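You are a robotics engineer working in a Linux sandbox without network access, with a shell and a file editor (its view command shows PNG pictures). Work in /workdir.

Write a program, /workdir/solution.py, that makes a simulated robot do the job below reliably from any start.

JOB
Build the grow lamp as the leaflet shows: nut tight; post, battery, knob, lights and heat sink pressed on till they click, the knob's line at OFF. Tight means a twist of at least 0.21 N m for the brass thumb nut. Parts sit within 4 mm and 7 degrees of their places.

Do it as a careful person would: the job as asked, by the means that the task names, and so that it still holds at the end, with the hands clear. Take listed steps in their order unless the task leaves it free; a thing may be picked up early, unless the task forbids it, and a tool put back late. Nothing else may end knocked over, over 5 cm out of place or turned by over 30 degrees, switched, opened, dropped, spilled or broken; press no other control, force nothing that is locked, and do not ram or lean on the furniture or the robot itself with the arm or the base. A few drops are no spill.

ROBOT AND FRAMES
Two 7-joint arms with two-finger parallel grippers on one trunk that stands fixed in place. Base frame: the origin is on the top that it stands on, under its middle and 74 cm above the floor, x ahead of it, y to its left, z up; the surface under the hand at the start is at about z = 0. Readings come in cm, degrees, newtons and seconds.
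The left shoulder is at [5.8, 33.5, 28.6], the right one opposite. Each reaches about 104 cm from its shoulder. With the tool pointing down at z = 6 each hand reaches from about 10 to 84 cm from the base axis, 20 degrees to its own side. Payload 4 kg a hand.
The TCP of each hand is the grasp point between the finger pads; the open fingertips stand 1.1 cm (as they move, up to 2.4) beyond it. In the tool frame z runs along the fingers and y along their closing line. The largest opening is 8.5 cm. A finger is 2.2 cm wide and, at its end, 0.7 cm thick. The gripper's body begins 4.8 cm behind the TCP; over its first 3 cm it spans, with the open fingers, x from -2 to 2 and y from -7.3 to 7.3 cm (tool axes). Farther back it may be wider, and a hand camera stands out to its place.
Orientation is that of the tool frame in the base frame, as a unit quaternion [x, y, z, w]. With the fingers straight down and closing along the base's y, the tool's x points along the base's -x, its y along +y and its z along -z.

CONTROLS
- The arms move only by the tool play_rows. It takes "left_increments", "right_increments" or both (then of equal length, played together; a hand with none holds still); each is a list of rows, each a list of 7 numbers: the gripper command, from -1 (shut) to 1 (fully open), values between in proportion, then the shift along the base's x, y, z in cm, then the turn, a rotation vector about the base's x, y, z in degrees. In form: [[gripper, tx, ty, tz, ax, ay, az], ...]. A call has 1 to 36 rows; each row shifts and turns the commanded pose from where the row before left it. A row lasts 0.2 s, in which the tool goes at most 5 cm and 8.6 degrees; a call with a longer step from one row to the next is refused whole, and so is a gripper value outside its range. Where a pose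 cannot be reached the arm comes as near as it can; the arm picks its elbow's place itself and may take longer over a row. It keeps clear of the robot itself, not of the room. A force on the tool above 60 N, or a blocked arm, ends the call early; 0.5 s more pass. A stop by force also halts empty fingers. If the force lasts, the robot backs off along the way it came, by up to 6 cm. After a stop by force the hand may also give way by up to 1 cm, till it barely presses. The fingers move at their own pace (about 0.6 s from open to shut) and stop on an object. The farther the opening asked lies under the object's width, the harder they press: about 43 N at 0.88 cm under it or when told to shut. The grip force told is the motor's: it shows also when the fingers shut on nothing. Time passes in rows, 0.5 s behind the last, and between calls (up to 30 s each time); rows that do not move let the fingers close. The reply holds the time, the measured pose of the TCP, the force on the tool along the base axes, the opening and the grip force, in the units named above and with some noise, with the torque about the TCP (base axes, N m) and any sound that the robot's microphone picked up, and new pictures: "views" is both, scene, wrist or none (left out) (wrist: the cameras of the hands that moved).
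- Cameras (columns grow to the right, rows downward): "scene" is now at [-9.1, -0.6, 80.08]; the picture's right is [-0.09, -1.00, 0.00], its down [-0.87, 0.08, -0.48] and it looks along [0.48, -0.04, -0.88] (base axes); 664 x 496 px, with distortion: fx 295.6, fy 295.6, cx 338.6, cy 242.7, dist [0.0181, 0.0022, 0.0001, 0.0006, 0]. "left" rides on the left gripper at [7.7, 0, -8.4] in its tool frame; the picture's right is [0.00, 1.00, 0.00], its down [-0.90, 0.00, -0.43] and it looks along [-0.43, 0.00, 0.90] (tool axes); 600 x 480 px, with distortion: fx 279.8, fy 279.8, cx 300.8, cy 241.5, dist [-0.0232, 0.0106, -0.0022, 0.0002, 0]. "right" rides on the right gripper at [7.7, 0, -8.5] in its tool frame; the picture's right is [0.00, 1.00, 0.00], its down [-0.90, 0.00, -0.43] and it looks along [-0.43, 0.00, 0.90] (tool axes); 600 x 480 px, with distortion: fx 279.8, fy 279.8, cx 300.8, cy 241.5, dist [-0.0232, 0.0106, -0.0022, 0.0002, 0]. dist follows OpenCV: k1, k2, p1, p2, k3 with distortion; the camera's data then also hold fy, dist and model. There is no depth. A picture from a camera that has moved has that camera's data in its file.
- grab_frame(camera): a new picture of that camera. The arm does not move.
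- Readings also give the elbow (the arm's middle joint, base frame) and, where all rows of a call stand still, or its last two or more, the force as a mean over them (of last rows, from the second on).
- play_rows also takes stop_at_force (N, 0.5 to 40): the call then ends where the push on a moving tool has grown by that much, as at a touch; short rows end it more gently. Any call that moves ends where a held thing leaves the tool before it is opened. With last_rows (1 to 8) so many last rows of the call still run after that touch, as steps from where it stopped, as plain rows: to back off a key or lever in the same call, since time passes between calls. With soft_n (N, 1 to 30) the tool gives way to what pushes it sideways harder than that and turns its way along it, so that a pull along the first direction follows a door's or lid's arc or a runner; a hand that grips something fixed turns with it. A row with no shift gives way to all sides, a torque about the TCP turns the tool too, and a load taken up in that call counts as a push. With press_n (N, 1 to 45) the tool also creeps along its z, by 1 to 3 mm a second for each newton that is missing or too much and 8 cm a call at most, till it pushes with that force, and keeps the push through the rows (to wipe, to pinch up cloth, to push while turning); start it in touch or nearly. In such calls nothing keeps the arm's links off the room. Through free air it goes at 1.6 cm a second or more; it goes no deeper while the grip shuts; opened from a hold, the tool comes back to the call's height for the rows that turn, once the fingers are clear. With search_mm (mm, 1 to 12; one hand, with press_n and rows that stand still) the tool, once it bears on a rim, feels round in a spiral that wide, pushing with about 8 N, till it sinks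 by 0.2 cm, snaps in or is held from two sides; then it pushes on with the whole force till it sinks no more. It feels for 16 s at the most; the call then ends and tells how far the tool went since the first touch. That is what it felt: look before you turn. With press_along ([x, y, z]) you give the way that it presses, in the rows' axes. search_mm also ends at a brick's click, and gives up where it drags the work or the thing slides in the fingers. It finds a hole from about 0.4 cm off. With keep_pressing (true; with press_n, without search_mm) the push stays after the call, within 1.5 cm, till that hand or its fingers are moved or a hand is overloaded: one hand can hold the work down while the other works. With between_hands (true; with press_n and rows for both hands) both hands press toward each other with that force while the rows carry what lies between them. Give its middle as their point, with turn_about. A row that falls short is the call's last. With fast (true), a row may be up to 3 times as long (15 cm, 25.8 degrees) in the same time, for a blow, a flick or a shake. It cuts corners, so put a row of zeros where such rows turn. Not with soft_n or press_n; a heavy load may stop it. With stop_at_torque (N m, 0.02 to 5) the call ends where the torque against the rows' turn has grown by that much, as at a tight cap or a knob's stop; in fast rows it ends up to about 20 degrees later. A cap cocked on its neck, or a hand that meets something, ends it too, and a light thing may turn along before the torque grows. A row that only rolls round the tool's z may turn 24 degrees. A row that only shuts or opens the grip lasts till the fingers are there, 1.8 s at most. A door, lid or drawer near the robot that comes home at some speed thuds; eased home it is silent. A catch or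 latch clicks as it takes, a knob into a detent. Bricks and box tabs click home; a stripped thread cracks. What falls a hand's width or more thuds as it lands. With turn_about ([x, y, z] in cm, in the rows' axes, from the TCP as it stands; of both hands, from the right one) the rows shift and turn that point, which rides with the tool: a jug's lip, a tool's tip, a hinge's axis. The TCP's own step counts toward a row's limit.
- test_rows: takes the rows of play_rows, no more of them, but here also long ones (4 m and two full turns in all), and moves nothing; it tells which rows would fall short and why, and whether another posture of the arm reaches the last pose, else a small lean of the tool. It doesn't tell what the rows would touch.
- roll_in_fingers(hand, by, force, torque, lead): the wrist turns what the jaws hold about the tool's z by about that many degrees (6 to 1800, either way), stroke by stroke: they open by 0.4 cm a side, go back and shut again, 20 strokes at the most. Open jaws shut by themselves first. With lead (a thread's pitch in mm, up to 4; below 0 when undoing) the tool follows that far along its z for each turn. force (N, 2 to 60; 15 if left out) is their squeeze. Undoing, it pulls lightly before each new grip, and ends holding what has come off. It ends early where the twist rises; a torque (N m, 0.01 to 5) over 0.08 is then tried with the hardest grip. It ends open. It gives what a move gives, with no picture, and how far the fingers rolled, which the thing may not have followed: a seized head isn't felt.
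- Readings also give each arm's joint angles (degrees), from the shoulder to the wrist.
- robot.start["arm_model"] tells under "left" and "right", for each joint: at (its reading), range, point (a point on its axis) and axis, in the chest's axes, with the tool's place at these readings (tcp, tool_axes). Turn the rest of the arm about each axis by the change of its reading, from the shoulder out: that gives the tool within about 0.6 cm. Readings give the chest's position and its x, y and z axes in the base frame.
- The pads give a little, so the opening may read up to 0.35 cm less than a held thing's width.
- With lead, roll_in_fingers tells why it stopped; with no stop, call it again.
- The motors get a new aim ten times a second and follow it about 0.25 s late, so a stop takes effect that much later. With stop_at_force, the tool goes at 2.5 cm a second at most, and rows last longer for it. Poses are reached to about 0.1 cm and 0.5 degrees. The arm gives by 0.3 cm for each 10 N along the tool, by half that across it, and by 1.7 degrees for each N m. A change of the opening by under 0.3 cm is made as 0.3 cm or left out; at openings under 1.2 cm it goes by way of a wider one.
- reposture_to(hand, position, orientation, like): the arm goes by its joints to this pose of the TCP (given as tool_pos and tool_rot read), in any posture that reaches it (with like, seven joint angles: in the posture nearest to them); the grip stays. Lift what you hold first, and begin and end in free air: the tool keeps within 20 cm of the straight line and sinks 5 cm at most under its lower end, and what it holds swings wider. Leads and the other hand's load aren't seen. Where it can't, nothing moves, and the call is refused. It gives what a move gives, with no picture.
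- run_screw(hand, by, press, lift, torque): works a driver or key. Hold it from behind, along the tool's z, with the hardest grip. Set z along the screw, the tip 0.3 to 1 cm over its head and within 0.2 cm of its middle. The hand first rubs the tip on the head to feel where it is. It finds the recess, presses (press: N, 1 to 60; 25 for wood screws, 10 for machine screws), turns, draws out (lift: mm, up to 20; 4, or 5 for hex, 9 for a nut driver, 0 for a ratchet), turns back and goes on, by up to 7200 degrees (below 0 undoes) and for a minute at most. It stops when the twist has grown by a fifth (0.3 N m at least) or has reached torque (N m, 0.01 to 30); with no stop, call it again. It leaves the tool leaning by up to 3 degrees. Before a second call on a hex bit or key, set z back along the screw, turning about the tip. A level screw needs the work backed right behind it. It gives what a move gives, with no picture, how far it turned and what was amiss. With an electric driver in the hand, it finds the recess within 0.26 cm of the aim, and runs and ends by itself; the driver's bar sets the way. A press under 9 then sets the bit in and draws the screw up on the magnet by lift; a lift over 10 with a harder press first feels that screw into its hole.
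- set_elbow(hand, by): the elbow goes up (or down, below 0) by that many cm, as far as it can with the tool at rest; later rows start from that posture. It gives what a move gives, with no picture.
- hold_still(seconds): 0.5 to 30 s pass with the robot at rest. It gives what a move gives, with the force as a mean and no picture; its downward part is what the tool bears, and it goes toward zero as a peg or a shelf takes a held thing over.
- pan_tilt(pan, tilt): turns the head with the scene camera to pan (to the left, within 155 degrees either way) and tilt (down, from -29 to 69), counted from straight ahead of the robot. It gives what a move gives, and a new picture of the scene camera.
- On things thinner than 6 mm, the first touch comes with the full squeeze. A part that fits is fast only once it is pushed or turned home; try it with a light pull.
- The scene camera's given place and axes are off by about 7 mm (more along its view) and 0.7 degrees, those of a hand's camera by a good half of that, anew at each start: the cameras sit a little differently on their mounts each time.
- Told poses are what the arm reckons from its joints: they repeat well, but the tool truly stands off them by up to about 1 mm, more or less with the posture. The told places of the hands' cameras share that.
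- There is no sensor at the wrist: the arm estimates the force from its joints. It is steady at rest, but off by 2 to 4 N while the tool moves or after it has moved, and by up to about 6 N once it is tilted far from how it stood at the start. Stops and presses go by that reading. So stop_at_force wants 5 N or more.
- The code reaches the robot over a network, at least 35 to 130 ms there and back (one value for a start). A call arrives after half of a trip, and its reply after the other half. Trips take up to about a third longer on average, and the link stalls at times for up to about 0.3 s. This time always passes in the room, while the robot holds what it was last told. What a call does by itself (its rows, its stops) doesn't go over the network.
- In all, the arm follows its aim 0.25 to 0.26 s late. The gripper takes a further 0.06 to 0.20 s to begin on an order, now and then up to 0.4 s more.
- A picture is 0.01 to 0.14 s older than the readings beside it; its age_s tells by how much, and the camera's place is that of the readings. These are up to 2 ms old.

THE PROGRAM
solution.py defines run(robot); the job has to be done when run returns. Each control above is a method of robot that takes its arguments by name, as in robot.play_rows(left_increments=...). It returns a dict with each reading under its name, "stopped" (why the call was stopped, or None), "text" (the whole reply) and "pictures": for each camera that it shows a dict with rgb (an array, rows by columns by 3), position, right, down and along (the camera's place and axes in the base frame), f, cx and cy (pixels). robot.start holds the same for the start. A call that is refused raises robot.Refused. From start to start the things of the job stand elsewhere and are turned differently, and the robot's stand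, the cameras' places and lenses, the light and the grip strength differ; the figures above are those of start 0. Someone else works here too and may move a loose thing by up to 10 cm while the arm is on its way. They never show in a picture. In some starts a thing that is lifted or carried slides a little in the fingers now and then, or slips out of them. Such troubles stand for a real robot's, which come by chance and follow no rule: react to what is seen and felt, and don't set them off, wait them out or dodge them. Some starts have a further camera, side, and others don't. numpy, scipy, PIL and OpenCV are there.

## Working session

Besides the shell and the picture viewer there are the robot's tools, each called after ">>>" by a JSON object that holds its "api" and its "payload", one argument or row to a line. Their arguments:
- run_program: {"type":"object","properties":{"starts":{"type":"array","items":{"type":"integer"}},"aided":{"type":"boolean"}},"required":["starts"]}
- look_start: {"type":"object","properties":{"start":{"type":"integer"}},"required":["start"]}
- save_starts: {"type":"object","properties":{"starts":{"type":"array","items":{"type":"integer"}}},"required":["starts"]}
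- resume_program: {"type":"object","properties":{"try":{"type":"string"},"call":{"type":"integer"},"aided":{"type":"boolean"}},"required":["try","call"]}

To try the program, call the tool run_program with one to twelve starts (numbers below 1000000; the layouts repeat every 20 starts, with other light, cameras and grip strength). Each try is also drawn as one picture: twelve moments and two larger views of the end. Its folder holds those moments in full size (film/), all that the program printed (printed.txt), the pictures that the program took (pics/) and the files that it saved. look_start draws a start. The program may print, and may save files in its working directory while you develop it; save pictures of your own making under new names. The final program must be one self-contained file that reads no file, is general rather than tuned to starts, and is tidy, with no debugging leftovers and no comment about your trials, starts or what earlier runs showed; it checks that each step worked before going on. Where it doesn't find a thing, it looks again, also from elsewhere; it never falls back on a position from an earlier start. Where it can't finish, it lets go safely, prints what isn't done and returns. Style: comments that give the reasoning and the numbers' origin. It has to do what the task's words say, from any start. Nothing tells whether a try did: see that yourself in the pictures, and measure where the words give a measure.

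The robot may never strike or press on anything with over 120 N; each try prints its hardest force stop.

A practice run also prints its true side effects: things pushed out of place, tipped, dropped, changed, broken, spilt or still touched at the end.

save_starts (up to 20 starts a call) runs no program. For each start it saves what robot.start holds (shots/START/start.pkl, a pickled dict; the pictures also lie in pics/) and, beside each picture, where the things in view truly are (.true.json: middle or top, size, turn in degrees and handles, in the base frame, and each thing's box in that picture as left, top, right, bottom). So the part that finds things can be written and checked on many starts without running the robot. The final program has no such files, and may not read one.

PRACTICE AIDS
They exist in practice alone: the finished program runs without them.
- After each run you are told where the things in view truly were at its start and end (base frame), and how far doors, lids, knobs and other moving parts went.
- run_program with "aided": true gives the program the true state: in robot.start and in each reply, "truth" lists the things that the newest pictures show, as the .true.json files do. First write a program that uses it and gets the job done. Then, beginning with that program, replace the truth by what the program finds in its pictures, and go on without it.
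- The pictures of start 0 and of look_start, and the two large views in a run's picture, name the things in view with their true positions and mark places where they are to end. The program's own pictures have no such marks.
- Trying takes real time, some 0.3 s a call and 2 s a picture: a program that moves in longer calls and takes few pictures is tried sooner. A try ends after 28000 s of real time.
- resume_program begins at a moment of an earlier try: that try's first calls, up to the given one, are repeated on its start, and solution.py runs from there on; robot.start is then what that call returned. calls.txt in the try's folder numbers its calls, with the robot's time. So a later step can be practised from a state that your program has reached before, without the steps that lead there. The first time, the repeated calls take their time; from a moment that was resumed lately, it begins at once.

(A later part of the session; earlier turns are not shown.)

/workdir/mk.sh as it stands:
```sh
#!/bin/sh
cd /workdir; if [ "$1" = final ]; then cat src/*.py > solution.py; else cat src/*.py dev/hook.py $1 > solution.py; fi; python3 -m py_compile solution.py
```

```bash
cd /workdir; cat dev/hook.py; cat dev/drop.py; cat dev/t24.py; cat dev/t29.py; cat dev/lib.py
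```

```text
# ==== development hook (not part of the final program)
import pickle as _pk, time as _tm, traceback as _tb
np.set_printoptions(precision=2, suppress=True, linewidth=220)
_REPLAY = False; _F = [None]; _LOG = []; _NAME = {id(k.shape): n for n, k in KINDS.items()}; _ST = {'t': 0, 'truth': {}, 'n': 0, 'stamp': {}}
_TN = {'foot':'lamp foot','saucer':'clay saucer','head':'white lamp head','spacer':'black spacer','battery':'green battery','knob':'timer knob','post':'square lamp post','nut':'brass thumb nut','red light':'red plug-in light','blue light':'blue plug-in light','white light':'white plug-in light','heat sink':'black heat sink','leaflet':'grow lamp leaflet','yellow tray':'yellow lamp tray','grey tray':'grey lamp tray'}
def _w(*a):
    if _F[0]: print_(f"[{_ST['n']} {_ST['t']:.0f}]", *a, file=_F[0], flush=True)
def _tr(n):
    t = _ST['truth'].get(_TN[n])
    return f"T{t['centre']} y{t['yaw']:.0f} t{t['tilt']}" + ('' if _ST['stamp'][_TN[n]] == _ST['n'] else '(old)') if t else ''
def _bd(b, T=None):
    T = b.pose if T is None else T
    return f"{apply(T, b.shape.middle)} y{heading(T[:3,0]):.1f} t{angle_between(T[:3,2], Z):.1f} s{b.score:.2f}"
import fcntl as _fc, weakref as _wr, resource as _rs, ctypes as _ct
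_LK = []; _VS = _wr.WeakSet()
def _lock(views):
    _VS.update(views)
    while not _LK and len(views) > 5 and not _REPLAY:
        for i in (0, 1):
            f = open(f'/tmp/devlock{i}', 'w')
            try: _fc.flock(f, _fc.LOCK_EX | _fc.LOCK_NB); _LK.append(f); return
            except OSError: f.close()
        import select; select.select([], [], [], 1.0)
def _unlock():
    if _LK:
        for v in _VS:
            for a in ('tones', 'slopes', 'level', 'open_pixels'): v.__dict__.pop(a, None)
        _ct.CDLL('libc.so.6').malloc_trim(0); _LK.pop().close()
_search = search
def search(kind, views, *a): _lock(views); return _search(kind, views, *a)
class _Proxy:
    def __init__(s, r): s.r = r; s.start = r.start; s.Refused = r.Refused; _LOG.append(('start', {}, s.pack(r.start)))
    def pack(s, rep):
        rep = dict(rep); rep['pictures'] = {k: {**p, 'rgb': None} for k, p in (rep.get('pictures') or {}).items()}
        return rep
    def __getattr__(s, m):
        def f(**k):
            if _ST['n'] > 750: raise RuntimeError('too long')
            _unlock(); rep = getattr(s.r, m)(**k); _ST['n'] += 1; _ST['t'] = rep.get('time_s', 0)
            if not _REPLAY: _LOG.append((m, k, s.pack(rep)))
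            for t in rep.get('truth') or []: _ST['truth'][t['name']] = t; _ST['stamp'][t['name']] = _ST['n']
            x = [l for l in rep['text'].split('\n') if not l.startswith(('stops so far', 'left_', 'right_', 'chest', 'head pan', 'time_s', 'left joints', 'right joints'))]
            side = k.get('hand') or ('left' if 'left_increments' in k else 'right')
            o = {a: b for a, b in k.items() if a in ('press_n', 'search_mm', 'torque')}
            if x or o or m != 'play_rows': _w('   ', m[:4], side[0], o, ' | '.join(x)[:260], rep[side + '_tool_pos'], 'F', rep[side + '_contact_force'], 'w', rep[side + '_width'])
            return rep
        return f
def _wrap(owner, name, after):
    get = (lambda: globals()[name]) if owner is None else (lambda: getattr(owner, name)); f = get()
    def g(*a, **k):
        try: r = f(*a, **k)
        except Setback as e:
            if not hasattr(e, 'told'): e.told = 1; _w('!! SETBACK in', name, e)
            raise
        after(r, *a, **k); return r
    globals().__setitem__(name, g) if owner is None else setattr(owner, name, g)
_wrap(None, 'search', lambda r, kind, views, *a: _w('search', _NAME[id(kind.shape)], len(views), ' | '.join(_bd(b) for b in r[:2]), _tr(_NAME[id(kind.shape)])))
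_wrap(None, 'calibrate', lambda r, arm, *a: _w('calib', arm.side, f'{r:.2f}', offset(np.eye(4), arm.correction)))
_wrap(None, 'balance', lambda r, arm, *a: _w('gains', arm.side, arm.gains))
_last = [None]; _REC = []
def _rec(kind, name, body, view, **k):
    t = _ST['truth'].get(_TN[name]); fresh = t and _ST['stamp'][_TN[name]] == _ST['n']
    _REC.append(dict(kind=kind, name=name, n=_ST['n'], side=view.arm.side, pose=view.place(body), middle=apply(view.place(body), body.shape.middle), score=body.score, tool=view.tool, corr=view.arm.correction.copy(), mount=view.arm.told_mount.copy(), truth=t if fresh else None, **k))
_wrap(None, 'appraise', lambda r, *a: _last.__setitem__(0, r))
_wrap(None, 'refit', lambda r, *a: _last.__setitem__(0, r))
_wrap(Builder, 'inspect', lambda r, s, st: _w('  misfit', np.array(s.scene.misfit(st.part))))
_wrap(Builder, 'follow', lambda r, s, name, views: (r and _last.__setitem__(0, s.scene.things[name])) or _rec('follow', name, _last[0], views[-1], ok=r, views=len(views)) or _w('  follow', name, len(views), 'ok' if r else 'FAIL', _bd(_last[0]), _tr(name)))
_wrap(Builder, 'follow_held', lambda r, s, arm, v: _rec('held', _NAME[id(arm.held.shape)], arm.held, v[-1]) or _w('  held', _bd(arm.held, v[-1].place(arm.held)), 'tool', apply(arm.held.pose, arm.held.shape.middle), _tr(_NAME[id(arm.held.shape)])))
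_wrap(Builder, 'choose', lambda r, s, st: _w('== PLAN', st.part, r[0].arm.side, 'direct' if r[1] else 'DETOUR', f'cost {r[0].cost:.1f} slant {slant(s.scene.things[st.part].pose@r[0].grasp):.0f} open {r[0].opening:.1f}'))
_wrap(Builder, 'line_up', lambda r, s, arm, st, T: _w('  lined', r[:3, 3]))
_wrap(Builder, 'mount', lambda r, s, st: _w('DONE' if r else 'again', st.part, _tr(st.part), f'cpu {_tm.process_time():.0f} mb {_rs.getrusage(0).ru_maxrss >> 10}'))
_wrap(Arm, 'move', lambda r, arm, path, *a, **k: r or _w('  MOVE ENDED', path[-1][:3, 3], arm.pose[:3, 3], arm.joints))
_wrap(Builder, 'check_saucer', lambda r, s: _w('again: saucer checked', np.array(s.scene.misfit('saucer')), _tr('saucer')))
for _n in ('grip', 'insert', 'poke', 'route', 'locate', 'inspect', 'set_down', 'put_away', 'survey'): _wrap(Builder, _n, lambda *a, **k: None)
_run = run
print_ = print
def print(*a): _w('PRINT', *a); a[0].startswith(('The lamp', 'Not done', 'CRASH')) and print_(*a)
def run(robot):
    _F[0] = open('log.txt', 'w')
    try: _run(_Proxy(robot))
    except Exception: _w(_tb.format_exc()); print('CRASH', _tb.format_exc()[-120:])
    finally:
        if not _REPLAY: _pk.dump(_LOG, open('log.pkl', 'wb')); _pk.dump(_REC, open('rec.pkl', 'wb'))

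# ==== fault injection (development only): drops a few parts in mid-carry
_move = Arm.move; _DROP = {}
def _dropping(arm, path, step=4.5, **k):
    if not _DROP:
        rng = np.random.default_rng(int(abs(sum(arm.robot.start['left_joint angles'])) * 10 + arm.robot.start['pictures']['left']['rgb'].sum() % 1000))
        _DROP.update({STEPS[i].part: rng.uniform(0.25, 0.95) for i in rng.choice(11, 3, replace=False)}); _DROP['x'] = 0; _w('DROPS', _DROP)
    name = arm.held and _NAME[id(arm.held.shape)]
    if name in _DROP and step == 3.0 and len(path) > 8 and arm.opening == 0:
        i = int(_DROP.pop(name) * (len(path) - 4))
        _move(arm, path[:i + 1], step); arm.opening = min(arm.width + 2, OPEN); _move(arm, path[i + 1:i + 3], step); arm.fingers(0)
        _w('INJECTED again', name, arm.pose[:3, 3]); arm.trail = []
        return False
    return _move(arm, path, step, **k)
Arm.move = _dropping
"""t24.py RUN n part : replays search and planning of a fallen part"""
from t7 import *
def case(run,n,name,count=3,verbose=True):
    R=Run(run); tr=R.truth(n); rb=Rb(); rb.start=R.L[0][2]; b=Builder.__new__(Builder); b.arms=[Arm(rb,s) for s in ('right','left')]; b.scene=sc=Scene(); b.failed=[]; b.parked=set(); b.detours=0
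    for k in NAMES:
        if NAMES[k] in tr and k!=name: sc.things[k]=Body(KINDS[k].shape,true_pose(k,tr))
    for kn in (sc,*b.arms): kn.corner=sc.things['leaflet'].pose[:2,3]+CORNER
    for st in STEPS:
        if st.part==name: break
        sc.built.append(st.part)
    t=tr[NAMES[name]]; views=[R.view(k) for k in sorted(k for k in R.files if k<=n)[-count:]]; b.note_blockers(views)
    key=f'/tmp/case_{run}_{n}.pkl'
    if verbose or not os.path.exists(key):
        F=search(KINDS[name],views,sc.ground(name,np.array(t['centre'])+[3,2,0],22),None,True); pickle.dump(F[0].pose if F else None,open(key,'wb'))
        print(run,name,'T',t['centre'],t['tilt'],'|',' ; '.join(f"{middle_of(f).round(1)} t{angle_between(f.pose[:3,2],Z):.0f} s{f.score:.2f}" for f in F[:3]))
    T=pickle.load(open(key,'rb'))
    if T is not None: sc.put(name,Body(KINDS[name].shape,T)); sc.put(name,sc.rested(name))
    return b,st,views
CASES=[('021_start34',289,'blue light',14),('021_start35',81,'battery',3),('021_start37',282,'red light',3),('021_start39',181,'post',3),('021_start31',196,'spacer',3),('027_start44',79,'battery',3),('027_start1076',72,'battery',3),('027_start1025',158,'post',3),
 ('032_start40',380,'heat sink',3),('032_start42',181,'spacer',3),('032_start43',184,'spacer',3),('032_start46',253,'red light',3),('032_start51',162,'head',3),('032_start53',257,'nut',3)]
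if __name__=='__main__':
    for c in [CASES[int(i)] for i in sys.argv[2:]] or CASES:
        b,st,views=case(*c,verbose=sys.argv[1]=='s'); print('   ',chain(b,st) if c[2] in b.scene.things else None,flush=True)
"""t29.py seed count : planner coverage over random drops"""
from t7 import *
def scen(seed):
    rng=np.random.default_rng(seed); k=int(rng.integers(20)); name=STEPS[int(rng.integers(11))].part
    b,st=setup(k,name); b.scene.corner=b.scene.things['leaflet'].pose[:2,3]+CORNER
    for a in b.arms: a.corner=b.scene.corner
    kind=KINDS[name]; src=middle_of(b.scene.things[name]); dst=b.scene.seat(st)[:3,3]
    rests={'battery':(UPRIGHT,UPSIDE_DOWN,ON_SIDE,ON_END),'saucer':(UPRIGHT,),'head':(UPRIGHT,UPRIGHT,UPRIGHT,UPSIDE_DOWN),'heat sink':(UPRIGHT,UPRIGHT,UPRIGHT,UPSIDE_DOWN,ON_SIDE),'post':((88,0,0),)}.get(name,kind.rests)
    rest=rests[int(rng.integers(len(rests)))]
    for i in range(200):
        at=src+(dst-src)*rng.uniform(0,1)+rng.normal(0,5,3); lay(b,st,rest,rng.uniform(0,360),at); body=b.scene.things[name]
        if at[0]>8 and crowding(Body(body.shape,shifted(body.pose,.12*Z)),b.obstacles(name))<np.inf: return b,st,f'{seed} L{k} {name} {tuple(rest)} {middle_of(body).round(0)}'
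def chain2(b,st):
    out=[]
    for i in range(6):
        t=time.time()
        try: p,direct=b.choose(st)
        except Setback as e: out.append('NOGRIP'); break
        body=b.scene.things[st.part]
        out.append(f"{p.arm.side[0]}{slant(body.pose@p.grasp):.0f}>{slant(p.goal@p.grasp):.0f}c{p.cost:.0f}")
        if direct: break
        g=Body(body.shape,p.goal); b.scene.put(st.part,settled(g) if p.goal[2,2]>.8 else g); b.detours+=1
    else: out.append('ENDLESS')
    return ' '.join(out)
if __name__=='__main__':
    for seed in range(int(sys.argv[1]),int(sys.argv[1])+int(sys.argv[2])) if sys.argv[1]!='s' else map(int,sys.argv[2:]):
        r=scen(seed)
        if r: t=time.time(); print(r[2],'|',chain2(*r[:2]),f'{time.time()-t:.0f}s',flush=True)
import sys, glob, pickle, os
sys.path.insert(0,'/workdir/dev')
from montage import montage
for _f in sorted(glob.glob('/workdir/src/*.py')): exec(compile(open(_f).read(),_f,'exec'))
np.set_printoptions(precision=2,suppress=True,linewidth=160)
class FakeArm0:
    def __init__(s,side,x=np.zeros(6)):
        s.side=side
        a=np.radians(25.45)
        s.told_mount=frame([7.638,-0.027,-8.542],turn([-.03,0,.06])@np.c_[[0,1,0],[-np.cos(a),0,-np.sin(a)],[-np.sin(a),0,np.cos(a)]])
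        s.mount=s.told_mount@frame(x[:3],turn(x[3:]))
def overlay(view,bodies,scale=3,box=None,gam=1.,pad=15):
    pts=[]
    for b in bodies:
        i=view.shown(b)
        if not len(i): continue
        T=inverse(view.camera)@view.place(b); Q=apply(T,b.shape.edges[0][i]); pts.append(view.pixels(Q))
    pts=np.vstack(pts) if pts else np.array([[0,0],[599,479.]])
    if box is None: box=np.r_[np.maximum(pts.min(0)-pad,0),np.minimum(pts.max(0)+pad,[600,480])].astype(int)
    im=(255*(view.lens["rgb"][box[1]:box[3],box[0]:box[2],::-1]/255)**gam).astype(np.uint8)
    if scale>20: scale=scale/max(im.shape[:2])
    im=cv2.resize(im,None,fx=scale,fy=scale,interpolation=cv2.INTER_CUBIC)
    for p in (pts-box[:2]+.5)*scale-.5: cv2.circle(im,tuple((p*8).round().astype(int)),8,(255,0,255),-1,cv2.LINE_AA,3)
    return im[::-1,::-1].copy()
def dimfit(build,p0,poses,viewsets,sig,reaches=(3,2,2,1.5,1.2,1.2,1,1),free=None,in_hand=False,psig=.1):
    """fit dimensions (dict) and poses (one per view set)"""
    p=dict(p0); names=free or list(p); poses=list(poses); start=list(poses)
    for reach in reaches:
        sh=build(**p); dP=[]
        for n in names:
            s2=build(**{**p,n:p[n]+1e-6}); dP.append((s2.edges[0]-sh.edges[0])/1e-6 if len(s2.edges[0])==len(sh.edges[0]) else (sh.edges[0]-build(**{**p,n:p[n]-1e-6}).edges[0])/1e-6)
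        m=len(names); N=m+6*len(poses); pr=np.r_[np.full(m,1/psig**2),np.tile(1/np.maximum(sig,1e-4)**2,len(poses))]
        H=np.diag(pr); b=-pr*np.r_[[p[n]-p0[n] for n in names],np.concatenate([np.r_[a[:3,3]-s[:3,3],turn_of(a[:3,:3]@s[:3,:3].T)] for a,s in zip(poses,start)])]
        for k,views in enumerate(viewsets):
            body=Body(sh,poses[k],in_hand)
            for v in views:
                i=v.shown(body)
                if not len(i): continue
                g,Q,r=v.pull(body,i,reach); R=(inverse(v.camera)@v.place(body))[:3,:3]
                J=np.zeros((len(r),N)); J[:,m+6*k:m+6*k+6]=pose_rows(v,body,g,Q)
                for j,d in enumerate(dP): J[:,j]=(g*(d[i]@R.T)).sum(1)
                H+=J.T@J; b+=J.T@r
        x=np.linalg.solve(H,b)
        for j,n in enumerate(names): p[n]+=x[j]
        poses=[nudged(T,x[m+6*k:m+6*k+6]) for k,T in enumerate(poses)]
    sd=np.sqrt(np.diag(np.linalg.inv(H)))
    print(' '.join(f'{n}={p[n]:.3f}({sd[j]*1000:.0f})' for j,n in enumerate(names)))
    sh=build(**p); bodies=[Body(sh,T,in_hand) for T in poses]
    for b,vs in zip(bodies,viewsets): print('  pose',b.pose[:3,3],turn_of(b.pose[:3,:3]),'score %.2f'%agreement(b,vs,[v.shown(b) for v in vs]))
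    return p,bodies

class FakeArm(FakeArm0):
    def __init__(s,side,x=np.zeros(6)):
        FakeArm0.__init__(s,side); s.correction=frame(x[:3],turn(x[3:])); s.__dict__.pop('mount',None); s.held=None; s.gains=np.ones(3,np.float32)
FakeArm0.__init__=(lambda f:lambda s,side:(setattr(s,'side',side),setattr(s,'told_mount',frame([7.638,-0.027,-8.542],turn([-.03,0,.06])@np.c_[[0,1,0],[-np.cos(np.radians(25.45)),0,-np.sin(np.radians(25.45))],[-np.sin(np.radians(25.45)),0,np.cos(np.radians(25.45))]])))and None)(None)
FakeArm.mount=property(lambda s:s.told_mount@s.correction)
def survey_log(k):
    L=pickle.load(open(sorted(glob.glob(f'/workdir/runs/01[12]_start{k}/log.pkl'))[-1],'rb'))
    arms={s:FakeArm(s) for s in ('right','left')}
    views=[View(arms['right' if i<7 else 'left'],r) for i,r in enumerate(L[1:])]
    for s,a in arms.items():
        Ms=[inverse(frame(r[s+'_tool_pos'],Rotation.from_quat(r[s+'_tool_rot']).as_matrix()))@told_camera(r['pictures'][s]) for r in L if s in r['pictures']]
        a.told_mount=nudged(Ms[0],np.mean([offset(Ms[0],M) for M in Ms],0))
    for a in arms.values(): balance(a,[v for v in views if v.arm is a])
    truth={}
    for r in L: truth.update({t['name']:t for t in r['truth']})
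    return L,arms,views,truth
NAMES={'foot':'lamp foot','saucer':'clay saucer','head':'white lamp head','spacer':'black spacer','battery':'green battery','knob':'timer knob','post':'square lamp post','nut':'brass thumb nut','red light':'red plug-in light','blue light':'blue plug-in light','white light':'white plug-in light','heat sink':'black heat sink','leaflet':'grow lamp leaflet','yellow tray':'yellow lamp tray','grey tray':'grey lamp tray'}
def true_pose(name,truth):
    t=truth[NAMES[name]]; R=turn(t['yaw']*Z); p=np.r_[t['centre'][:2],t['foot_top_z'][0]]
    if name=='head': p=p-7.425*R[:,0]
    if name=='leaflet': p=p-9.65*R[:,1]
    return frame(p,R)
import json
def pic_view(run,i,width,corr):
    """the i-th picture after the start's of a run, without log.pkl"""
    fs=[f for f in sorted(glob.glob(f'/workdir/runs/{run}/pics/*.png')) if '/000_' not in f]; f=fs[i]; side='left' if 'left' in f else 'right'
    p=json.load(open(f[:-3]+'json')); p['rgb']=cv2.imread(f)[...,::-1].copy()
    return View(FakeArm(side,np.array(corr,float)),{'pictures':{side:p},side+'_width':width})
class Run:
    """a logged dev run: view(n) for call n, truth(n)"""
    def __init__(s,name):
        s.d=f'/workdir/runs/{name}'; s.L=pickle.load(open(s.d+'/log.pkl','rb')); s.R=pickle.load(open(s.d+'/rec.pkl','rb'))
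        fs=[f for f in sorted(glob.glob(s.d+'/pics/*.png')) if '/000_' not in f]
        ns=[n for n,(m,k,r) in enumerate(s.L) if n and r.get('pictures')]
        s.files=dict(zip(ns,fs)); s.arms={}
        for side in ('right','left'):
            a=FakeArm(side); rs=[r for r in s.R if r['side']==side]
            if rs: a.correction=rs[-1]['corr']; a.told_mount=rs[-1]['mount']
            s.arms[side]=a
        for a in s.arms.values():
            vs=[v for v in map(s.view,sorted(s.files)[:14]) if v.arm is a]
            if vs: balance(a,vs)
    def view(s,n):
        r=s.L[n][2]; side=next(iter(r['pictures'])); p=dict(r['pictures'][side]); p['rgb']=cv2.imread(s.files[n])[...,::-1].copy()
        return View(s.arms[side],{**r,'pictures':{side:p}})
    def truth(s,n):
        t={}
        for m,k,r in s.L[:n+1]: t.update({x['name']:x for x in r.get('truth') or []})
        return t
    def rec(s,n,kind=None): return [r for r in s.R if r['n']==n and kind in (None,r['kind'])]
```

```bash
cd /workdir; ./mk.sh final; wc solution.py; du -sh runs shots; df -h . | tail -1
```

```text
  2188  13683 104687 solution.py
4.1G	runs
496M	shots
/dev/vda        252G  6.2G   75G   8% /
```

>>> {"api": "run_program", "payload": {
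  "starts": [200,201,202,203,205,206],
  "aided": false
}}

```text
start 200: the program ran to its end; ended at 820 s after 293 calls; force stops 0; side effects: none; picture: runs/033_start200/film.png
truly, at the start (base frame, cm): lamp foot middle [28.2, -2.4, 2.3], turned -117.0 degrees; clay saucer middle [37.0, 31.5, 1.4], turned -90.0 degrees; white lamp head middle [37.5, -30.9, 1.4], turned -90.0 degrees; black spacer middle [22.0, 33.0, 0.8], turned -90.0 degrees; green battery middle [22.0, 20.0, 1.8], turned -90.0 degrees; timer knob middle [28.2, 32.5, 1.3], turned -90.0 degrees; square lamp post middle [32.0, 21.5, 8.7], turned -90.0 degrees; brass thumb nut middle [22.0, 27.0, 1.1], turned -90.0 degrees; red plug-in light middle [21.5, -24.5, 1.5], turned -90.0 degrees; blue plug-in light middle [21.5, -31.0, 1.5], turned -90.0 degrees; white plug-in light middle [18.6, -36.9, 1.5], turned -101.0 degrees; black heat sink middle [27.5, -28.8, 1.6], turned -82.0 degrees; grow lamp leaflet middle [55.5, -2.0, 13.3], turned -90.0 degrees; grey lamp tray middle [30.0, -31.0, 0.7], turned -90.0 degrees; yellow lamp tray middle [30.0, 27.0, 1.7], turned -90.0 degrees; blue towel middle [21.9, 52.0, 2.0], its own corners [[20.0, 52.3, 0.1], [13.4, 47.8, 1.2], [30.0, 46.6, 1.5], [36.3, 48.4, 0.1]], 21% lying open
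truly, at the end (base frame, cm): lamp foot middle [28.3, -2.5, 2.3], turned -117.0 degrees; clay saucer middle [29.4, -4.7, 2.2], turned 151.0 degrees; white lamp head middle [31.1, -2.7, 14.7], turned -117.0 degrees; green battery middle [28.0, 6.1, 2.6], turned -117.0 degrees; timer knob middle [20.7, -8.1, 2.1], turned -118.0 degrees; square lamp post middle [34.4, 3.9, 9.5], turned -27.0 degrees; brass thumb nut middle [34.4, 3.9, 17.2], turned 4.0 degrees; black heat sink middle [29.9, -5.0, 16.3], turned -117.0 degrees; tube plug middle [49.3, -62.0, 0.7], turned 90.0 degrees; tube plug middle [49.3, -63.9, 0.7], turned 90.0 degrees; tube plug middle [49.3, -65.8, 0.7], turned 90.0 degrees; blue towel middle [21.9, 52.0, 2.0], its own corners [[20.0, 52.3, 0.1], [13.4, 47.8, 1.2], [30.0, 46.6, 1.5], [36.3, 48.4, 0.1]], 21% lying open; tube plug middle [49.3, -67.7, 0.7], turned 90.0 degrees; tube plug middle [49.3, -69.6, 0.7], turned 90.0 degrees; drip tube middle [21.5, -62.0, 0.2]; tube plug middle [49.3, -71.5, 0.7], turned 90.0 degrees
The lamp is built.

start 201: the program ran to its end; ended at 769 s after 269 calls; force stops 0; side effects: none; picture: runs/033_start201/film.png
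truly, at the start (base frame, cm): lamp foot middle [29.8, 0.0, 2.3], turned -174.0 degrees; clay saucer middle [37.0, 31.5, 1.4], turned -90.0 degrees; white lamp head middle [37.5, -30.9, 1.4], turned -90.0 degrees; black spacer middle [22.0, 33.0, 0.8], turned -90.0 degrees; green battery middle [22.0, 20.0, 1.8], turned -90.0 degrees; timer knob middle [28.2, 32.5, 1.3], turned -90.0 degrees; square lamp post middle [32.0, 21.5, 8.7], turned -90.0 degrees; brass thumb nut middle [22.0, 27.0, 1.1], turned -90.0 degrees; red plug-in light middle [23.2, -20.3, 1.5], turned -125.0 degrees; blue plug-in light middle [21.5, -31.0, 1.5], turned -90.0 degrees; white plug-in light middle [19.6, -40.7, 1.5], turned -160.0 degrees; black heat sink middle [28.5, -32.7, 1.6], turned 90.0 degrees; grow lamp leaflet middle [55.5, -2.0, 13.3], turned -90.0 degrees; yellow lamp tray middle [30.0, 27.0, 1.7], turned -90.0 degrees; grey lamp tray middle [30.0, -31.0, 0.7], turned -90.0 degrees; blue towel middle [21.9, 52.0, 2.0], its own corners [[20.0, 52.3, 0.1], [13.5, 47.8, 1.2], [30.0, 46.6, 1.5], [36.3, 48.4, 0.1]], 21% lying open
truly, at the end (base frame, cm): lamp foot middle [29.8, -0.1, 2.3], turned -174.0 degrees; clay saucer middle [28.6, -2.2, 2.2], turned 110.0 degrees; white lamp head middle [31.2, -2.4, 14.7], turned -175.0 degrees; black spacer middle [38.6, -1.7, 16.1], turned -159.0 degrees; green battery middle [36.9, 4.8, 2.6], turned -175.0 degrees; timer knob middle [21.0, 3.3, 2.1], turned -175.0 degrees; square lamp post middle [38.5, -1.7, 9.5], turned -84.0 degrees; brass thumb nut middle [38.5, -1.7, 17.2], turned -145.0 degrees; black heat sink middle [28.6, -2.7, 16.3], turned 6.0 degrees; tube plug middle [49.3, -62.0, 0.7], turned 90.0 degrees;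 tube plug middle [49.3, -63.9, 0.7], turned 90.0 degrees; tube plug middle [49.3, -65.8, 0.7], turned 90.0 degrees; blue towel middle [21.9, 52.0, 2.0], its own corners [[20.0, 52.3, 0.1], [13.5, 47.8, 1.2], [30.0, 46.6, 1.5], [36.3, 48.4, 0.1]], 21% lying open; tube plug middle [49.3, -67.7, 0.7], turned 90.0 degrees; tube plug middle [49.3, -69.6, 0.7], turned 90.0 degrees; drip tube middle [21.5, -62.0, 0.2]
The lamp is built.

start 202: the program ran to its end; ended at 770 s after 270 calls; force stops 0; side effects: none; picture: runs/033_start202/film.png
truly, at the start (base frame, cm): lamp foot middle [30.8, -11.0, 2.3], turned 170.0 degrees; clay saucer middle [42.0, 26.5, 1.4], turned -90.0 degrees; white lamp head middle [42.5, -35.9, 1.4], turned -90.0 degrees; black spacer middle [27.0, 28.0, 0.8], turned -90.0 degrees; green battery middle [27.0, 15.0, 1.8], turned -90.0 degrees; timer knob middle [33.2, 27.5, 1.3], turned -90.0 degrees; square lamp post middle [37.0, 16.5, 8.7], turned -90.0 degrees; brass thumb nut middle [27.0, 22.0, 1.1], turned -90.0 degrees; red plug-in light middle [26.5, -29.5, 1.5], turned -90.0 degrees; blue plug-in light middle [28.9, -34.3, 1.5], turned 172.0 degrees; white plug-in light middle [32.6, -46.1, 1.5], turned -102.0 degrees; black heat sink middle [34.2, -36.0, 1.6], turned -90.0 degrees; yellow lamp tray middle [35.0, 22.0, 1.7], turned -90.0 degrees; grow lamp leaflet middle [61.0, -8.0, 13.3], turned -91.0 degrees; grey lamp tray middle [35.0, -36.0, 0.7], turned -90.0 degrees
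truly, at the end (base frame, cm): lamp foot middle [30.8, -11.0, 2.3], turned 170.0 degrees; clay saucer middle [29.0, -12.7, 2.2], turned -161.0 degrees; white lamp head middle [31.4, -13.7, 14.7], turned 170.0 degrees; green battery middle [38.9, -8.2, 2.6], turned 170.0 degrees; timer knob middle [23.2, -5.4, 2.1], turned 170.0 degrees; square lamp post middle [38.7, -14.9, 9.5], turned -99.0 degrees; brass thumb nut middle [38.7, -14.9, 17.2], turned -66.0 degrees; red plug-in light middle [32.6, -13.9, 15.2], turned -55.0 degrees; blue plug-in light middle [28.9, -13.2, 15.2], turned 130.0 degrees; black heat sink middle [28.9, -13.2, 16.3], turned -10.0 degrees; blue towel middle [26.9, 47.0, 2.0], its own corners [[25.0, 47.3, 0.1], [18.5, 42.8, 1.2], [35.0, 41.6, 1.5], [41.3, 43.4, 0.1]], 21% lying open; drip tube middle [26.5, -67.0, 0.2]; drip tube middle [26.5, -68.9, 0.2]; drip tube middle [26.5, -70.8, 0.2]; tube plug middle [54.3, -67.0, 0.7], turned 90.0 degrees; tube plug middle [54.3, -68.9, 0.7], turned 90.0 degrees
The lamp is built.

start 203: the program ran to its end; ended at 808 s after 265 calls; force stops 0; side effects: none; picture: runs/033_start203/film.png
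truly, at the start (base frame, cm): lamp foot middle [28.3, -4.9, 2.3], turned 166.0 degrees; clay saucer middle [37.0, 31.5, 1.4], turned -90.0 degrees; white lamp head middle [37.5, -30.9, 1.4], turned -90.0 degrees; black spacer middle [22.0, 33.0, 0.8], turned -90.0 degrees; green battery middle [22.0, 20.0, 1.8], turned -90.0 degrees; timer knob middle [28.2, 32.5, 1.3], turned -90.0 degrees; square lamp post middle [32.0, 21.5, 8.7], turned -90.0 degrees; brass thumb nut middle [22.0, 27.0, 1.1], turned -90.0 degrees; red plug-in light middle [23.6, -20.5, 1.5], turned 33.0 degrees; blue plug-in light middle [21.5, -31.0, 1.5], turned -90.0 degrees; white plug-in light middle [21.9, -42.3, 1.5], turned 86.0 degrees; black heat sink middle [29.2, -31.0, 1.6], turned -90.0 degrees; grow lamp leaflet middle [55.5, -2.0, 13.3], turned -90.0 degrees; yellow lamp tray middle [30.0, 27.0, 1.7], turned -90.0 degrees; grey lamp tray middle [30.0, -31.0, 0.7], turned -90.0 degrees; blue towel middle [21.9, 52.0, 2.0], its own corners [[20.0, 52.3, 0.1], [13.4, 47.8, 1.2], [30.0, 46.6, 1.5], [36.3, 48.4, 0.1]], 21% lying open
truly, at the end (base frame, cm): lamp foot middle [28.3, -5.0, 2.3], turned 166.0 degrees; clay saucer middle [26.3, -6.6, 2.2], turned -74.0 degrees; white lamp head middle [28.7, -7.7, 14.7], turned 167.0 degrees; green battery middle [36.6, -2.7, 2.6], turned 166.0 degrees; timer knob middle [21.0, 1.2, 2.1], turned 166.0 degrees; square lamp post middle [35.9, -9.4, 9.5], turned -103.0 degrees; brass thumb nut middle [35.9, -9.4, 17.2], turned -72.0 degrees; black heat sink middle [26.2, -7.2, 16.3], turned -13.0 degrees; tube plug middle [49.3, -62.0, 0.7], turned 90.0 degrees; tube plug middle [49.3, -63.9, 0.7], turned 90.0 degrees; tube plug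 middle [49.3, -65.8, 0.7], turned 90.0 degrees; blue towel middle [21.9, 52.0, 2.0], its own corners [[20.0, 52.3, 0.1], [13.4, 47.8, 1.2], [30.0, 46.6, 1.5], [36.3, 48.4, 0.1]], 21% lying open; tube plug middle [49.3, -67.7, 0.7], turned 90.0 degrees; tube plug middle [49.3, -69.6, 0.7], turned 90.0 degrees; drip tube middle [21.5, -62.0, 0.2]; tube plug middle [49.3, -71.5, 0.7], turned 90.0 degrees
The lamp is built.

start 205: the program ran to its end; ended at 809 s after 279 calls; force stops 0; side effects: none; picture: runs/033_start205/film.png
truly, at the start (base frame, cm): lamp foot middle [30.3, 3.2, 2.3], turned -79.0 degrees; clay saucer middle [41.2, 37.0, 1.4], turned -91.0 degrees; white lamp head middle [42.5, -25.9, 1.4], turned -90.0 degrees; green battery middle [26.1, 25.7, 1.8], turned -91.0 degrees; timer knob middle [32.4, 38.1, 1.3], turned -91.0 degrees; square lamp post middle [36.1, 27.1, 8.7], turned -91.0 degrees; red plug-in light middle [28.2, -15.2, 1.5], turned -155.0 degrees; blue plug-in light middle [26.5, -26.0, 1.5], turned -90.0 degrees; white plug-in light middle [32.6, -36.8, 1.5], turned 115.0 degrees; black heat sink middle [34.2, -26.0, 1.6], turned -90.0 degrees; yellow lamp tray middle [34.1, 32.6, 1.7], turned -91.0 degrees; grow lamp leaflet middle [60.5, 3.0, 13.3], turned -90.0 degrees; blue towel middle [26.9, 57.0, 2.0], its own corners [[25.0, 57.3, 0.1], [18.4, 52.8, 1.2], [35.0, 51.6, 1.5], [41.3, 53.4, 0.1]], 21% lying open; grey lamp tray middle [35.0, -26.0, 0.7], turned -90.0 degrees
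truly, at the end (base frame, cm): lamp foot middle [30.3, 3.2, 2.3], turned -79.0 degrees; clay saucer middle [32.6, 2.1, 2.2], turned 151.0 degrees; white lamp head middle [32.5, 4.7, 14.7], turned -80.0 degrees; black spacer middle [31.2, 12.1, 16.1], turned -67.0 degrees; green battery middle [24.8, 9.7, 2.6], turned -79.0 degrees; timer knob middle [27.9, -6.0, 2.1], turned -79.0 degrees; square lamp post middle [31.1, 12.0, 9.5], turned -169.0 degrees; brass thumb nut middle [31.1, 12.0, 17.2], turned -88.0 degrees; black heat sink middle [32.9, 2.2, 16.3], turned -80.0 degrees; blue towel middle [26.9, 57.0, 2.0], its own corners [[25.0, 57.3, 0.1], [18.4, 52.8, 1.2], [35.0, 51.6, 1.5], [41.3, 53.4, 0.1]], 21% lying open; drip tube middle [26.5, -57.0, 0.2]; drip tube middle [26.5, -58.9, 0.2]; drip tube middle [26.5, -60.8, 0.2]; drip tube middle [26.5, -62.7, 0.2]; drip tube middle [26.5, -64.6, 0.2]; drip tube middle [26.5, -66.5, 0.2]
The lamp is built.

start 206: the program ran to its end; ended at 828 s after 281 calls; force stops 0; side effects: none; picture: runs/033_start206/film.png
truly, at the start (base frame, cm): lamp foot middle [30.2, -8.3, 2.3], turned -4.0 degrees; clay saucer middle [35.4, 32.1, 1.4], turned -87.0 degrees; white lamp head middle [37.5, -30.9, 1.4], turned -90.0 degrees; black spacer middle [20.4, 32.9, 0.8], turned -87.0 degrees; green battery middle [21.0, 20.0, 1.8], turned -87.0 degrees; timer knob middle [26.6, 32.7, 1.3], turned -87.0 degrees; square lamp post middle [30.9, 21.9, 8.7], turned -87.0 degrees; brass thumb nut middle [20.7, 27.0, 1.1], turned -87.0 degrees; red plug-in light middle [21.5, -24.5, 1.5], turned -90.0 degrees; blue plug-in light middle [19.2, -38.5, 1.5], turned -85.0 degrees; white plug-in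 light middle [24.6, -46.5, 1.1], turned 131.0 degrees; black heat sink middle [29.2, -31.0, 1.6], turned -90.0 degrees; grow lamp leaflet middle [56.3, -3.2, 13.3], turned -91.0 degrees; yellow lamp tray middle [28.7, 27.3, 1.7], turned -87.0 degrees; grey lamp tray middle [30.0, -31.0, 0.7], turned -90.0 degrees
truly, at the end (base frame, cm): lamp foot middle [30.2, -8.3, 2.3], turned -4.0 degrees; clay saucer middle [31.8, -6.4, 2.2], turned -32.0 degrees; white lamp head middle [29.3, -5.8, 14.7], turned -4.0 degrees; black spacer middle [21.9, -5.2, 16.1], turned -48.0 degrees; green battery middle [22.5, -12.0, 2.6], turned 176.0 degrees; timer knob middle [38.4, -13.1, 2.1], turned -4.0 degrees; square lamp post middle [21.9, -5.3, 9.5], turned 87.0 degrees; brass thumb nut middle [21.9, -5.3, 17.2], turned 166.0 degrees; black heat sink middle [31.8, -6.0, 16.3], turned -4.0 degrees; tube plug middle [49.3, -62.0, 0.7], turned 90.0 degrees; tube plug middle [49.3, -63.9, 0.7], turned 90.0 degrees; tube plug middle [49.3, -65.8, 0.7], turned 90.0 degrees; blue towel middle [21.9, 52.0, 2.0], its own corners [[20.0, 52.3, 0.1], [13.4, 47.8, 1.2], [30.0, 46.6, 1.5], [36.3, 48.4, 0.1]], 21% lying open; tube plug middle [49.3, -67.7, 0.7], turned 90.0 degrees; tube plug middle [49.3, -69.6, 0.7], turned 90.0 degrees; drip tube middle [21.5, -62.0, 0.2]
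The lamp is built.
```

```bash
cd /workdir; cp -r src src_ctx10a; cp solution.py dev/solution_033.py; for k in 200 201 202 203 205 206; do echo "$k: $(cat runs/033_start$k/printed.txt | head -5)"; done; ls runs/033_start200
```

```text
200: The lamp is built.
201: The lamp is built.
202: The lamp is built.
203: The lamp is built.
205: The lamp is built.
206: The lamp is built.
calls.txt
film
film.png
pics
printed.txt
solution.py
```

View /workdir/runs/033_start200/film.png

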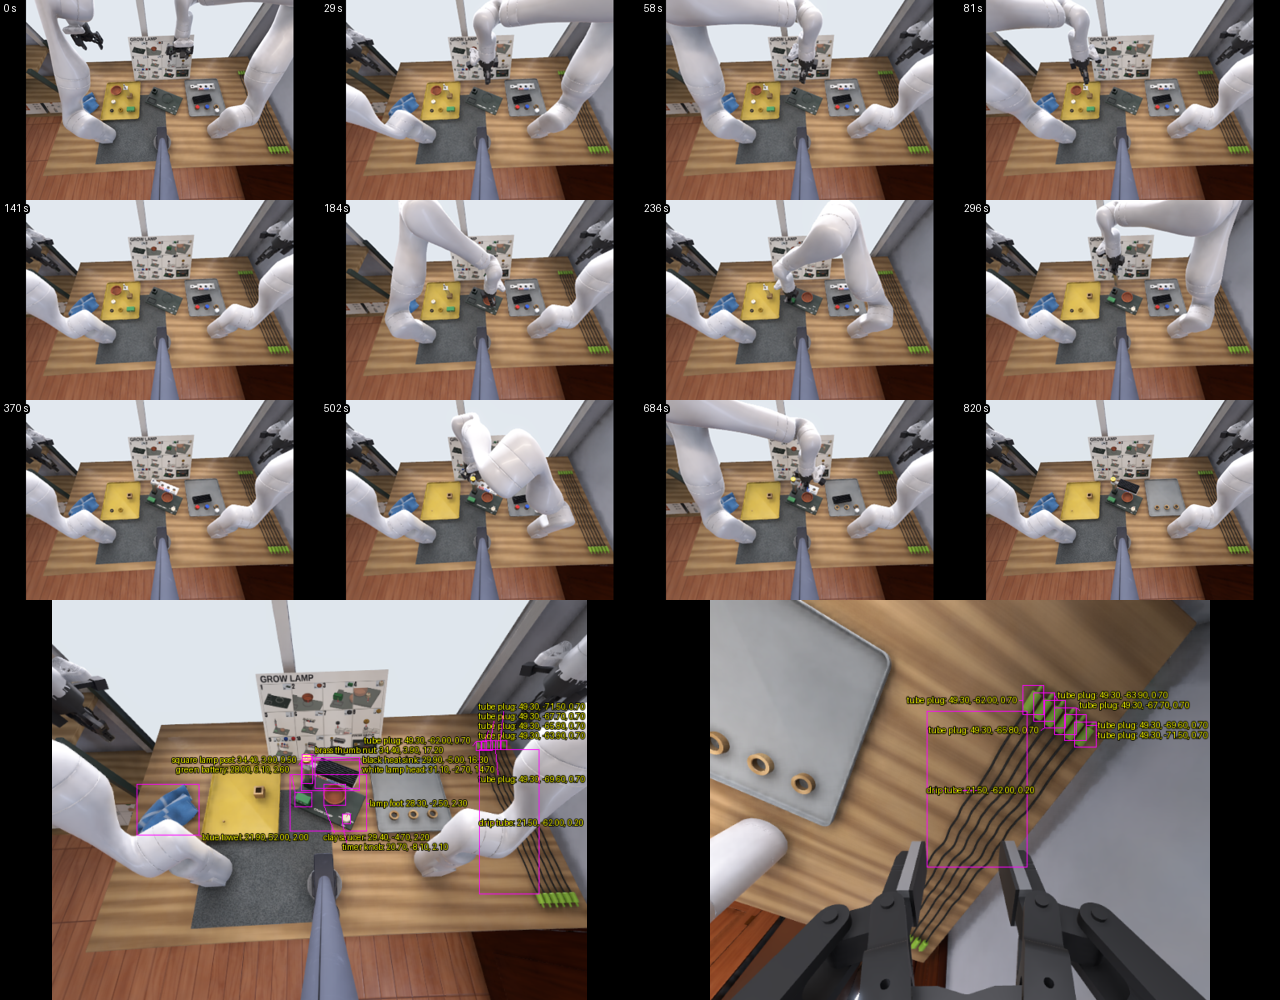

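```bash
cd /workdir; cat dev/seg.sh; grep -n "INJECTED\|DROPS" runs/032_start41/log.txt runs/032_start45/log.txt | cut -c1-200; grep -v "play \|held \|lined" runs/032_start41/log.txt | awk -F'[][ ]' '$2>=350 && $2<=470' | cut -c1-190 | head -70
```

```text
#!/bin/sh
# dev/seg.sh run from to : log lines between call numbers, compact
awk -v a=$2 -v b=$3 '{n=substr($1,2)+0} n>=a&&n<=b' /workdir/runs/$1/log.txt | grep -v -E "${4:-PRINT}" | sed -E "s/ +/ /g; s/^\[([0-9]+) [0-9]+\]/\1/; s/play //; s/\{'press_n': ([0-9]+)\}/p\1/; s/\{'press_n': ([0-9]+), 'search_mm': [0-9.]+\} the \w+ tool went since the first touch:/SEARCH/; s/stopped in row [0-9]+ \(\w+ hand\)://; s/; the commanded pose is now the measured one//; s/, / /g; s/follow //; s/\[ /[/g; s/ \]/]/g" | cut -c1-${5:-190}
runs/032_start41/log.txt:1:[0 0] DROPS {'head': 0.8101181639653717, 'battery': 0.30706559288546026, 'heat sink': 0.7478191453570777, 'x': 0}
runs/032_start41/log.txt:47:[72 222] INJECTED again battery [16.21 16.66  6.59]
runs/032_start41/log.txt:131:[171 421] INJECTED again head [39.45 -8.9  19.03]
runs/032_start41/log.txt:261:[333 948] INJECTED again heat sink [29.62 -5.5  20.17]
runs/032_start45/log.txt:1:[0 0] DROPS {'red light': 0.8664331108669152, 'white light': 0.3085238494620906, 'spacer': 0.34308090890503995, 'x': 0}
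runs/032_start45/log.txt:120:[155 385] INJECTED again spacer [30.99 29.13 10.61]
runs/032_start45/log.txt:171:[222 711] INJECTED again red light [19.72 -8.58  6.8 ]
runs/032_start45/log.txt:232:[305 896] INJECTED again white light [ 38.19 -28.05   9.83]
[353 1004]     repo r {}  [39.31, -15.41, 26.91] F [1.2, 0.8, -1.1] w 8.47
[357 1013] search heat sink 3 [ 37.77 -16.92   1.08] y165.1 t0.6 s0.63 | [ 37.82 -16.9    1.03] y164.7 t179.7 s0.55 T[37.9, -16.8, 4.1] y-12 t180(old)
[357 1013] == PLAN heat sink left direct cost 2.2 slant 0 open 6.5
[361 1039]   follow heat sink 1 ok [ 37.58 -16.87   1.19] y164.6 t0.0 s0.70 T[37.9, -16.8, 4.1] y-12 t180(old)
[363 1042]   follow heat sink 1 ok [ 37.55 -16.84   1.25] y164.6 t0.2 s0.68 T[37.9, -16.8, 4.1] y-12 t180(old)
[363 1042]   follow heat sink 2 ok [ 37.57 -16.85   1.24] y164.7 t0.2 s0.67 T[37.9, -16.8, 4.1] y-12 t180(old)
[367 1050]   MOVE ENDED [29.03 -6.22 21.92] [ 34.22 -12.79  15.53] [ 76.7  41.1  33.2  81.  -23.7  65.  -32.3]
[368 1051] !! SETBACK in route it slipped out of the fingers
[368 1051] PRINT heat sink: it slipped out of the fingers
[375 1065] search heat sink 3 [ 35.46 -14.86   0.99] y168.8 t0.0 s0.70 | [ 35.46 -14.9    1.05] y168.6 t179.2 s0.60 T[35.5, -14.8, 1.2] y-11 t180
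[375 1065] == PLAN heat sink right direct cost 1.9 slant 0 open 6.5
[378 1089]   follow heat sink 1 ok [ 35.3  -14.82   1.19] y168.6 t0.0 s0.66 T[35.5, -14.8, 1.2] y-11 t180
[380 1092]   follow heat sink 1 ok [ 35.23 -14.81   1.21] y168.6 t0.1 s0.70 T[35.5, -14.8, 1.2] y-11 t180
[380 1092]   follow heat sink 2 ok [ 35.23 -14.81   1.21] y168.6 t0.0 s0.68 T[35.5, -14.8, 1.2] y-11 t180
[386 1104]   follow head 1 ok [31.24 -2.51 14.7 ] y-174.9 t0.0 s0.82 T[31.2, -2.4, 14.7] y-175 t0
[388 1106]   follow head 2 ok [31.24 -2.5  14.69] y-175.0 t0.0 s0.81 T[31.2, -2.4, 14.7] y-175 t0
[395 1133]   follow head 1 ok [31.22 -2.53 14.71] y-174.9 t0.1 s0.82 T[31.2, -2.4, 14.7] y-175 t0
[397 1135]   follow head 2 ok [31.22 -2.53 14.72] y-174.9 t0.0 s0.80 T[31.2, -2.4, 14.7] y-175 t0
[402 1159] !! SETBACK in insert it does not go in
[402 1159] PRINT heat sink: it does not go in
[409 1173] == PLAN heat sink left direct cost 0.8 slant 0 open 6.5
[412 1188]   follow heat sink 1 ok [ 29.24 -12.95   1.18] y179.8 t0.1 s0.71 T[29.3, -12.9, 1.2] y0 t180
[414 1191]   follow heat sink 1 ok [ 29.29 -12.95   1.22] y179.8 t0.1 s0.72 T[29.3, -12.9, 1.2] y0 t180
[414 1191]   follow heat sink 2 ok [ 29.28 -12.95   1.22] y179.8 t0.1 s0.71 T[29.3, -12.9, 1.2] y0 t180
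[420 1206]   follow head 1 ok [31.22 -2.5  14.73] y-174.8 t0.1 s0.73 T[31.2, -2.4, 14.7] y-175 t0
[422 1208]   follow head 2 ok [31.22 -2.51 14.72] y-174.9 t0.1 s0.74 T[31.2, -2.4, 14.7] y-175 t0
[429 1234]   follow head 1 ok [31.24 -2.53 14.71] y-174.9 t0.1 s0.83 T[31.2, -2.4, 14.7] y-175 t0
[431 1237]   follow head 2 ok [31.23 -2.53 14.72] y-174.8 t0.0 s0.74 T[31.2, -2.4, 14.7] y-175 t0
[436 1260] !! SETBACK in insert it does not go in
[436 1260] PRINT heat sink: it does not go in
[442 1276] == PLAN heat sink left direct cost 0.8 slant 0 open 6.5
[444 1284]   follow heat sink 1 ok [ 29.1  -13.24   1.21] y-179.7 t0.1 s0.73 T[29.1, -13.2, 1.2] y0 t180(old)
[446 1287]   follow heat sink 1 ok [ 29.2  -13.22   1.23] y-179.7 t0.3 s0.60 T[29.1, -13.2, 1.2] y0 t180(old)
[446 1287]   follow heat sink 2 ok [ 29.16 -13.23   1.22] y-179.7 t0.3 s0.63 T[29.1, -13.2, 1.2] y0 t180(old)
[451 1297]   follow head 1 ok [31.24 -2.5  14.72] y-174.8 t0.1 s0.73 T[31.2, -2.4, 14.7] y-175 t0
[453 1300]   follow head 2 ok [31.23 -2.51 14.72] y-174.8 t0.1 s0.71 T[31.2, -2.4, 14.7] y-175 t0
[461 1328]   follow head 1 ok [31.22 -2.49 14.73] y-174.9 t0.2 s0.80 T[31.2, -2.4, 14.7] y-175 t0
[463 1330]   follow head 2 ok [31.23 -2.5  14.71] y-174.8 t0.1 s0.74 T[31.2, -2.4, 14.7] y-175 t0
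[468 1354] !! SETBACK in insert it does not go in
[468 1354] PRINT heat sink: it does not go in
```

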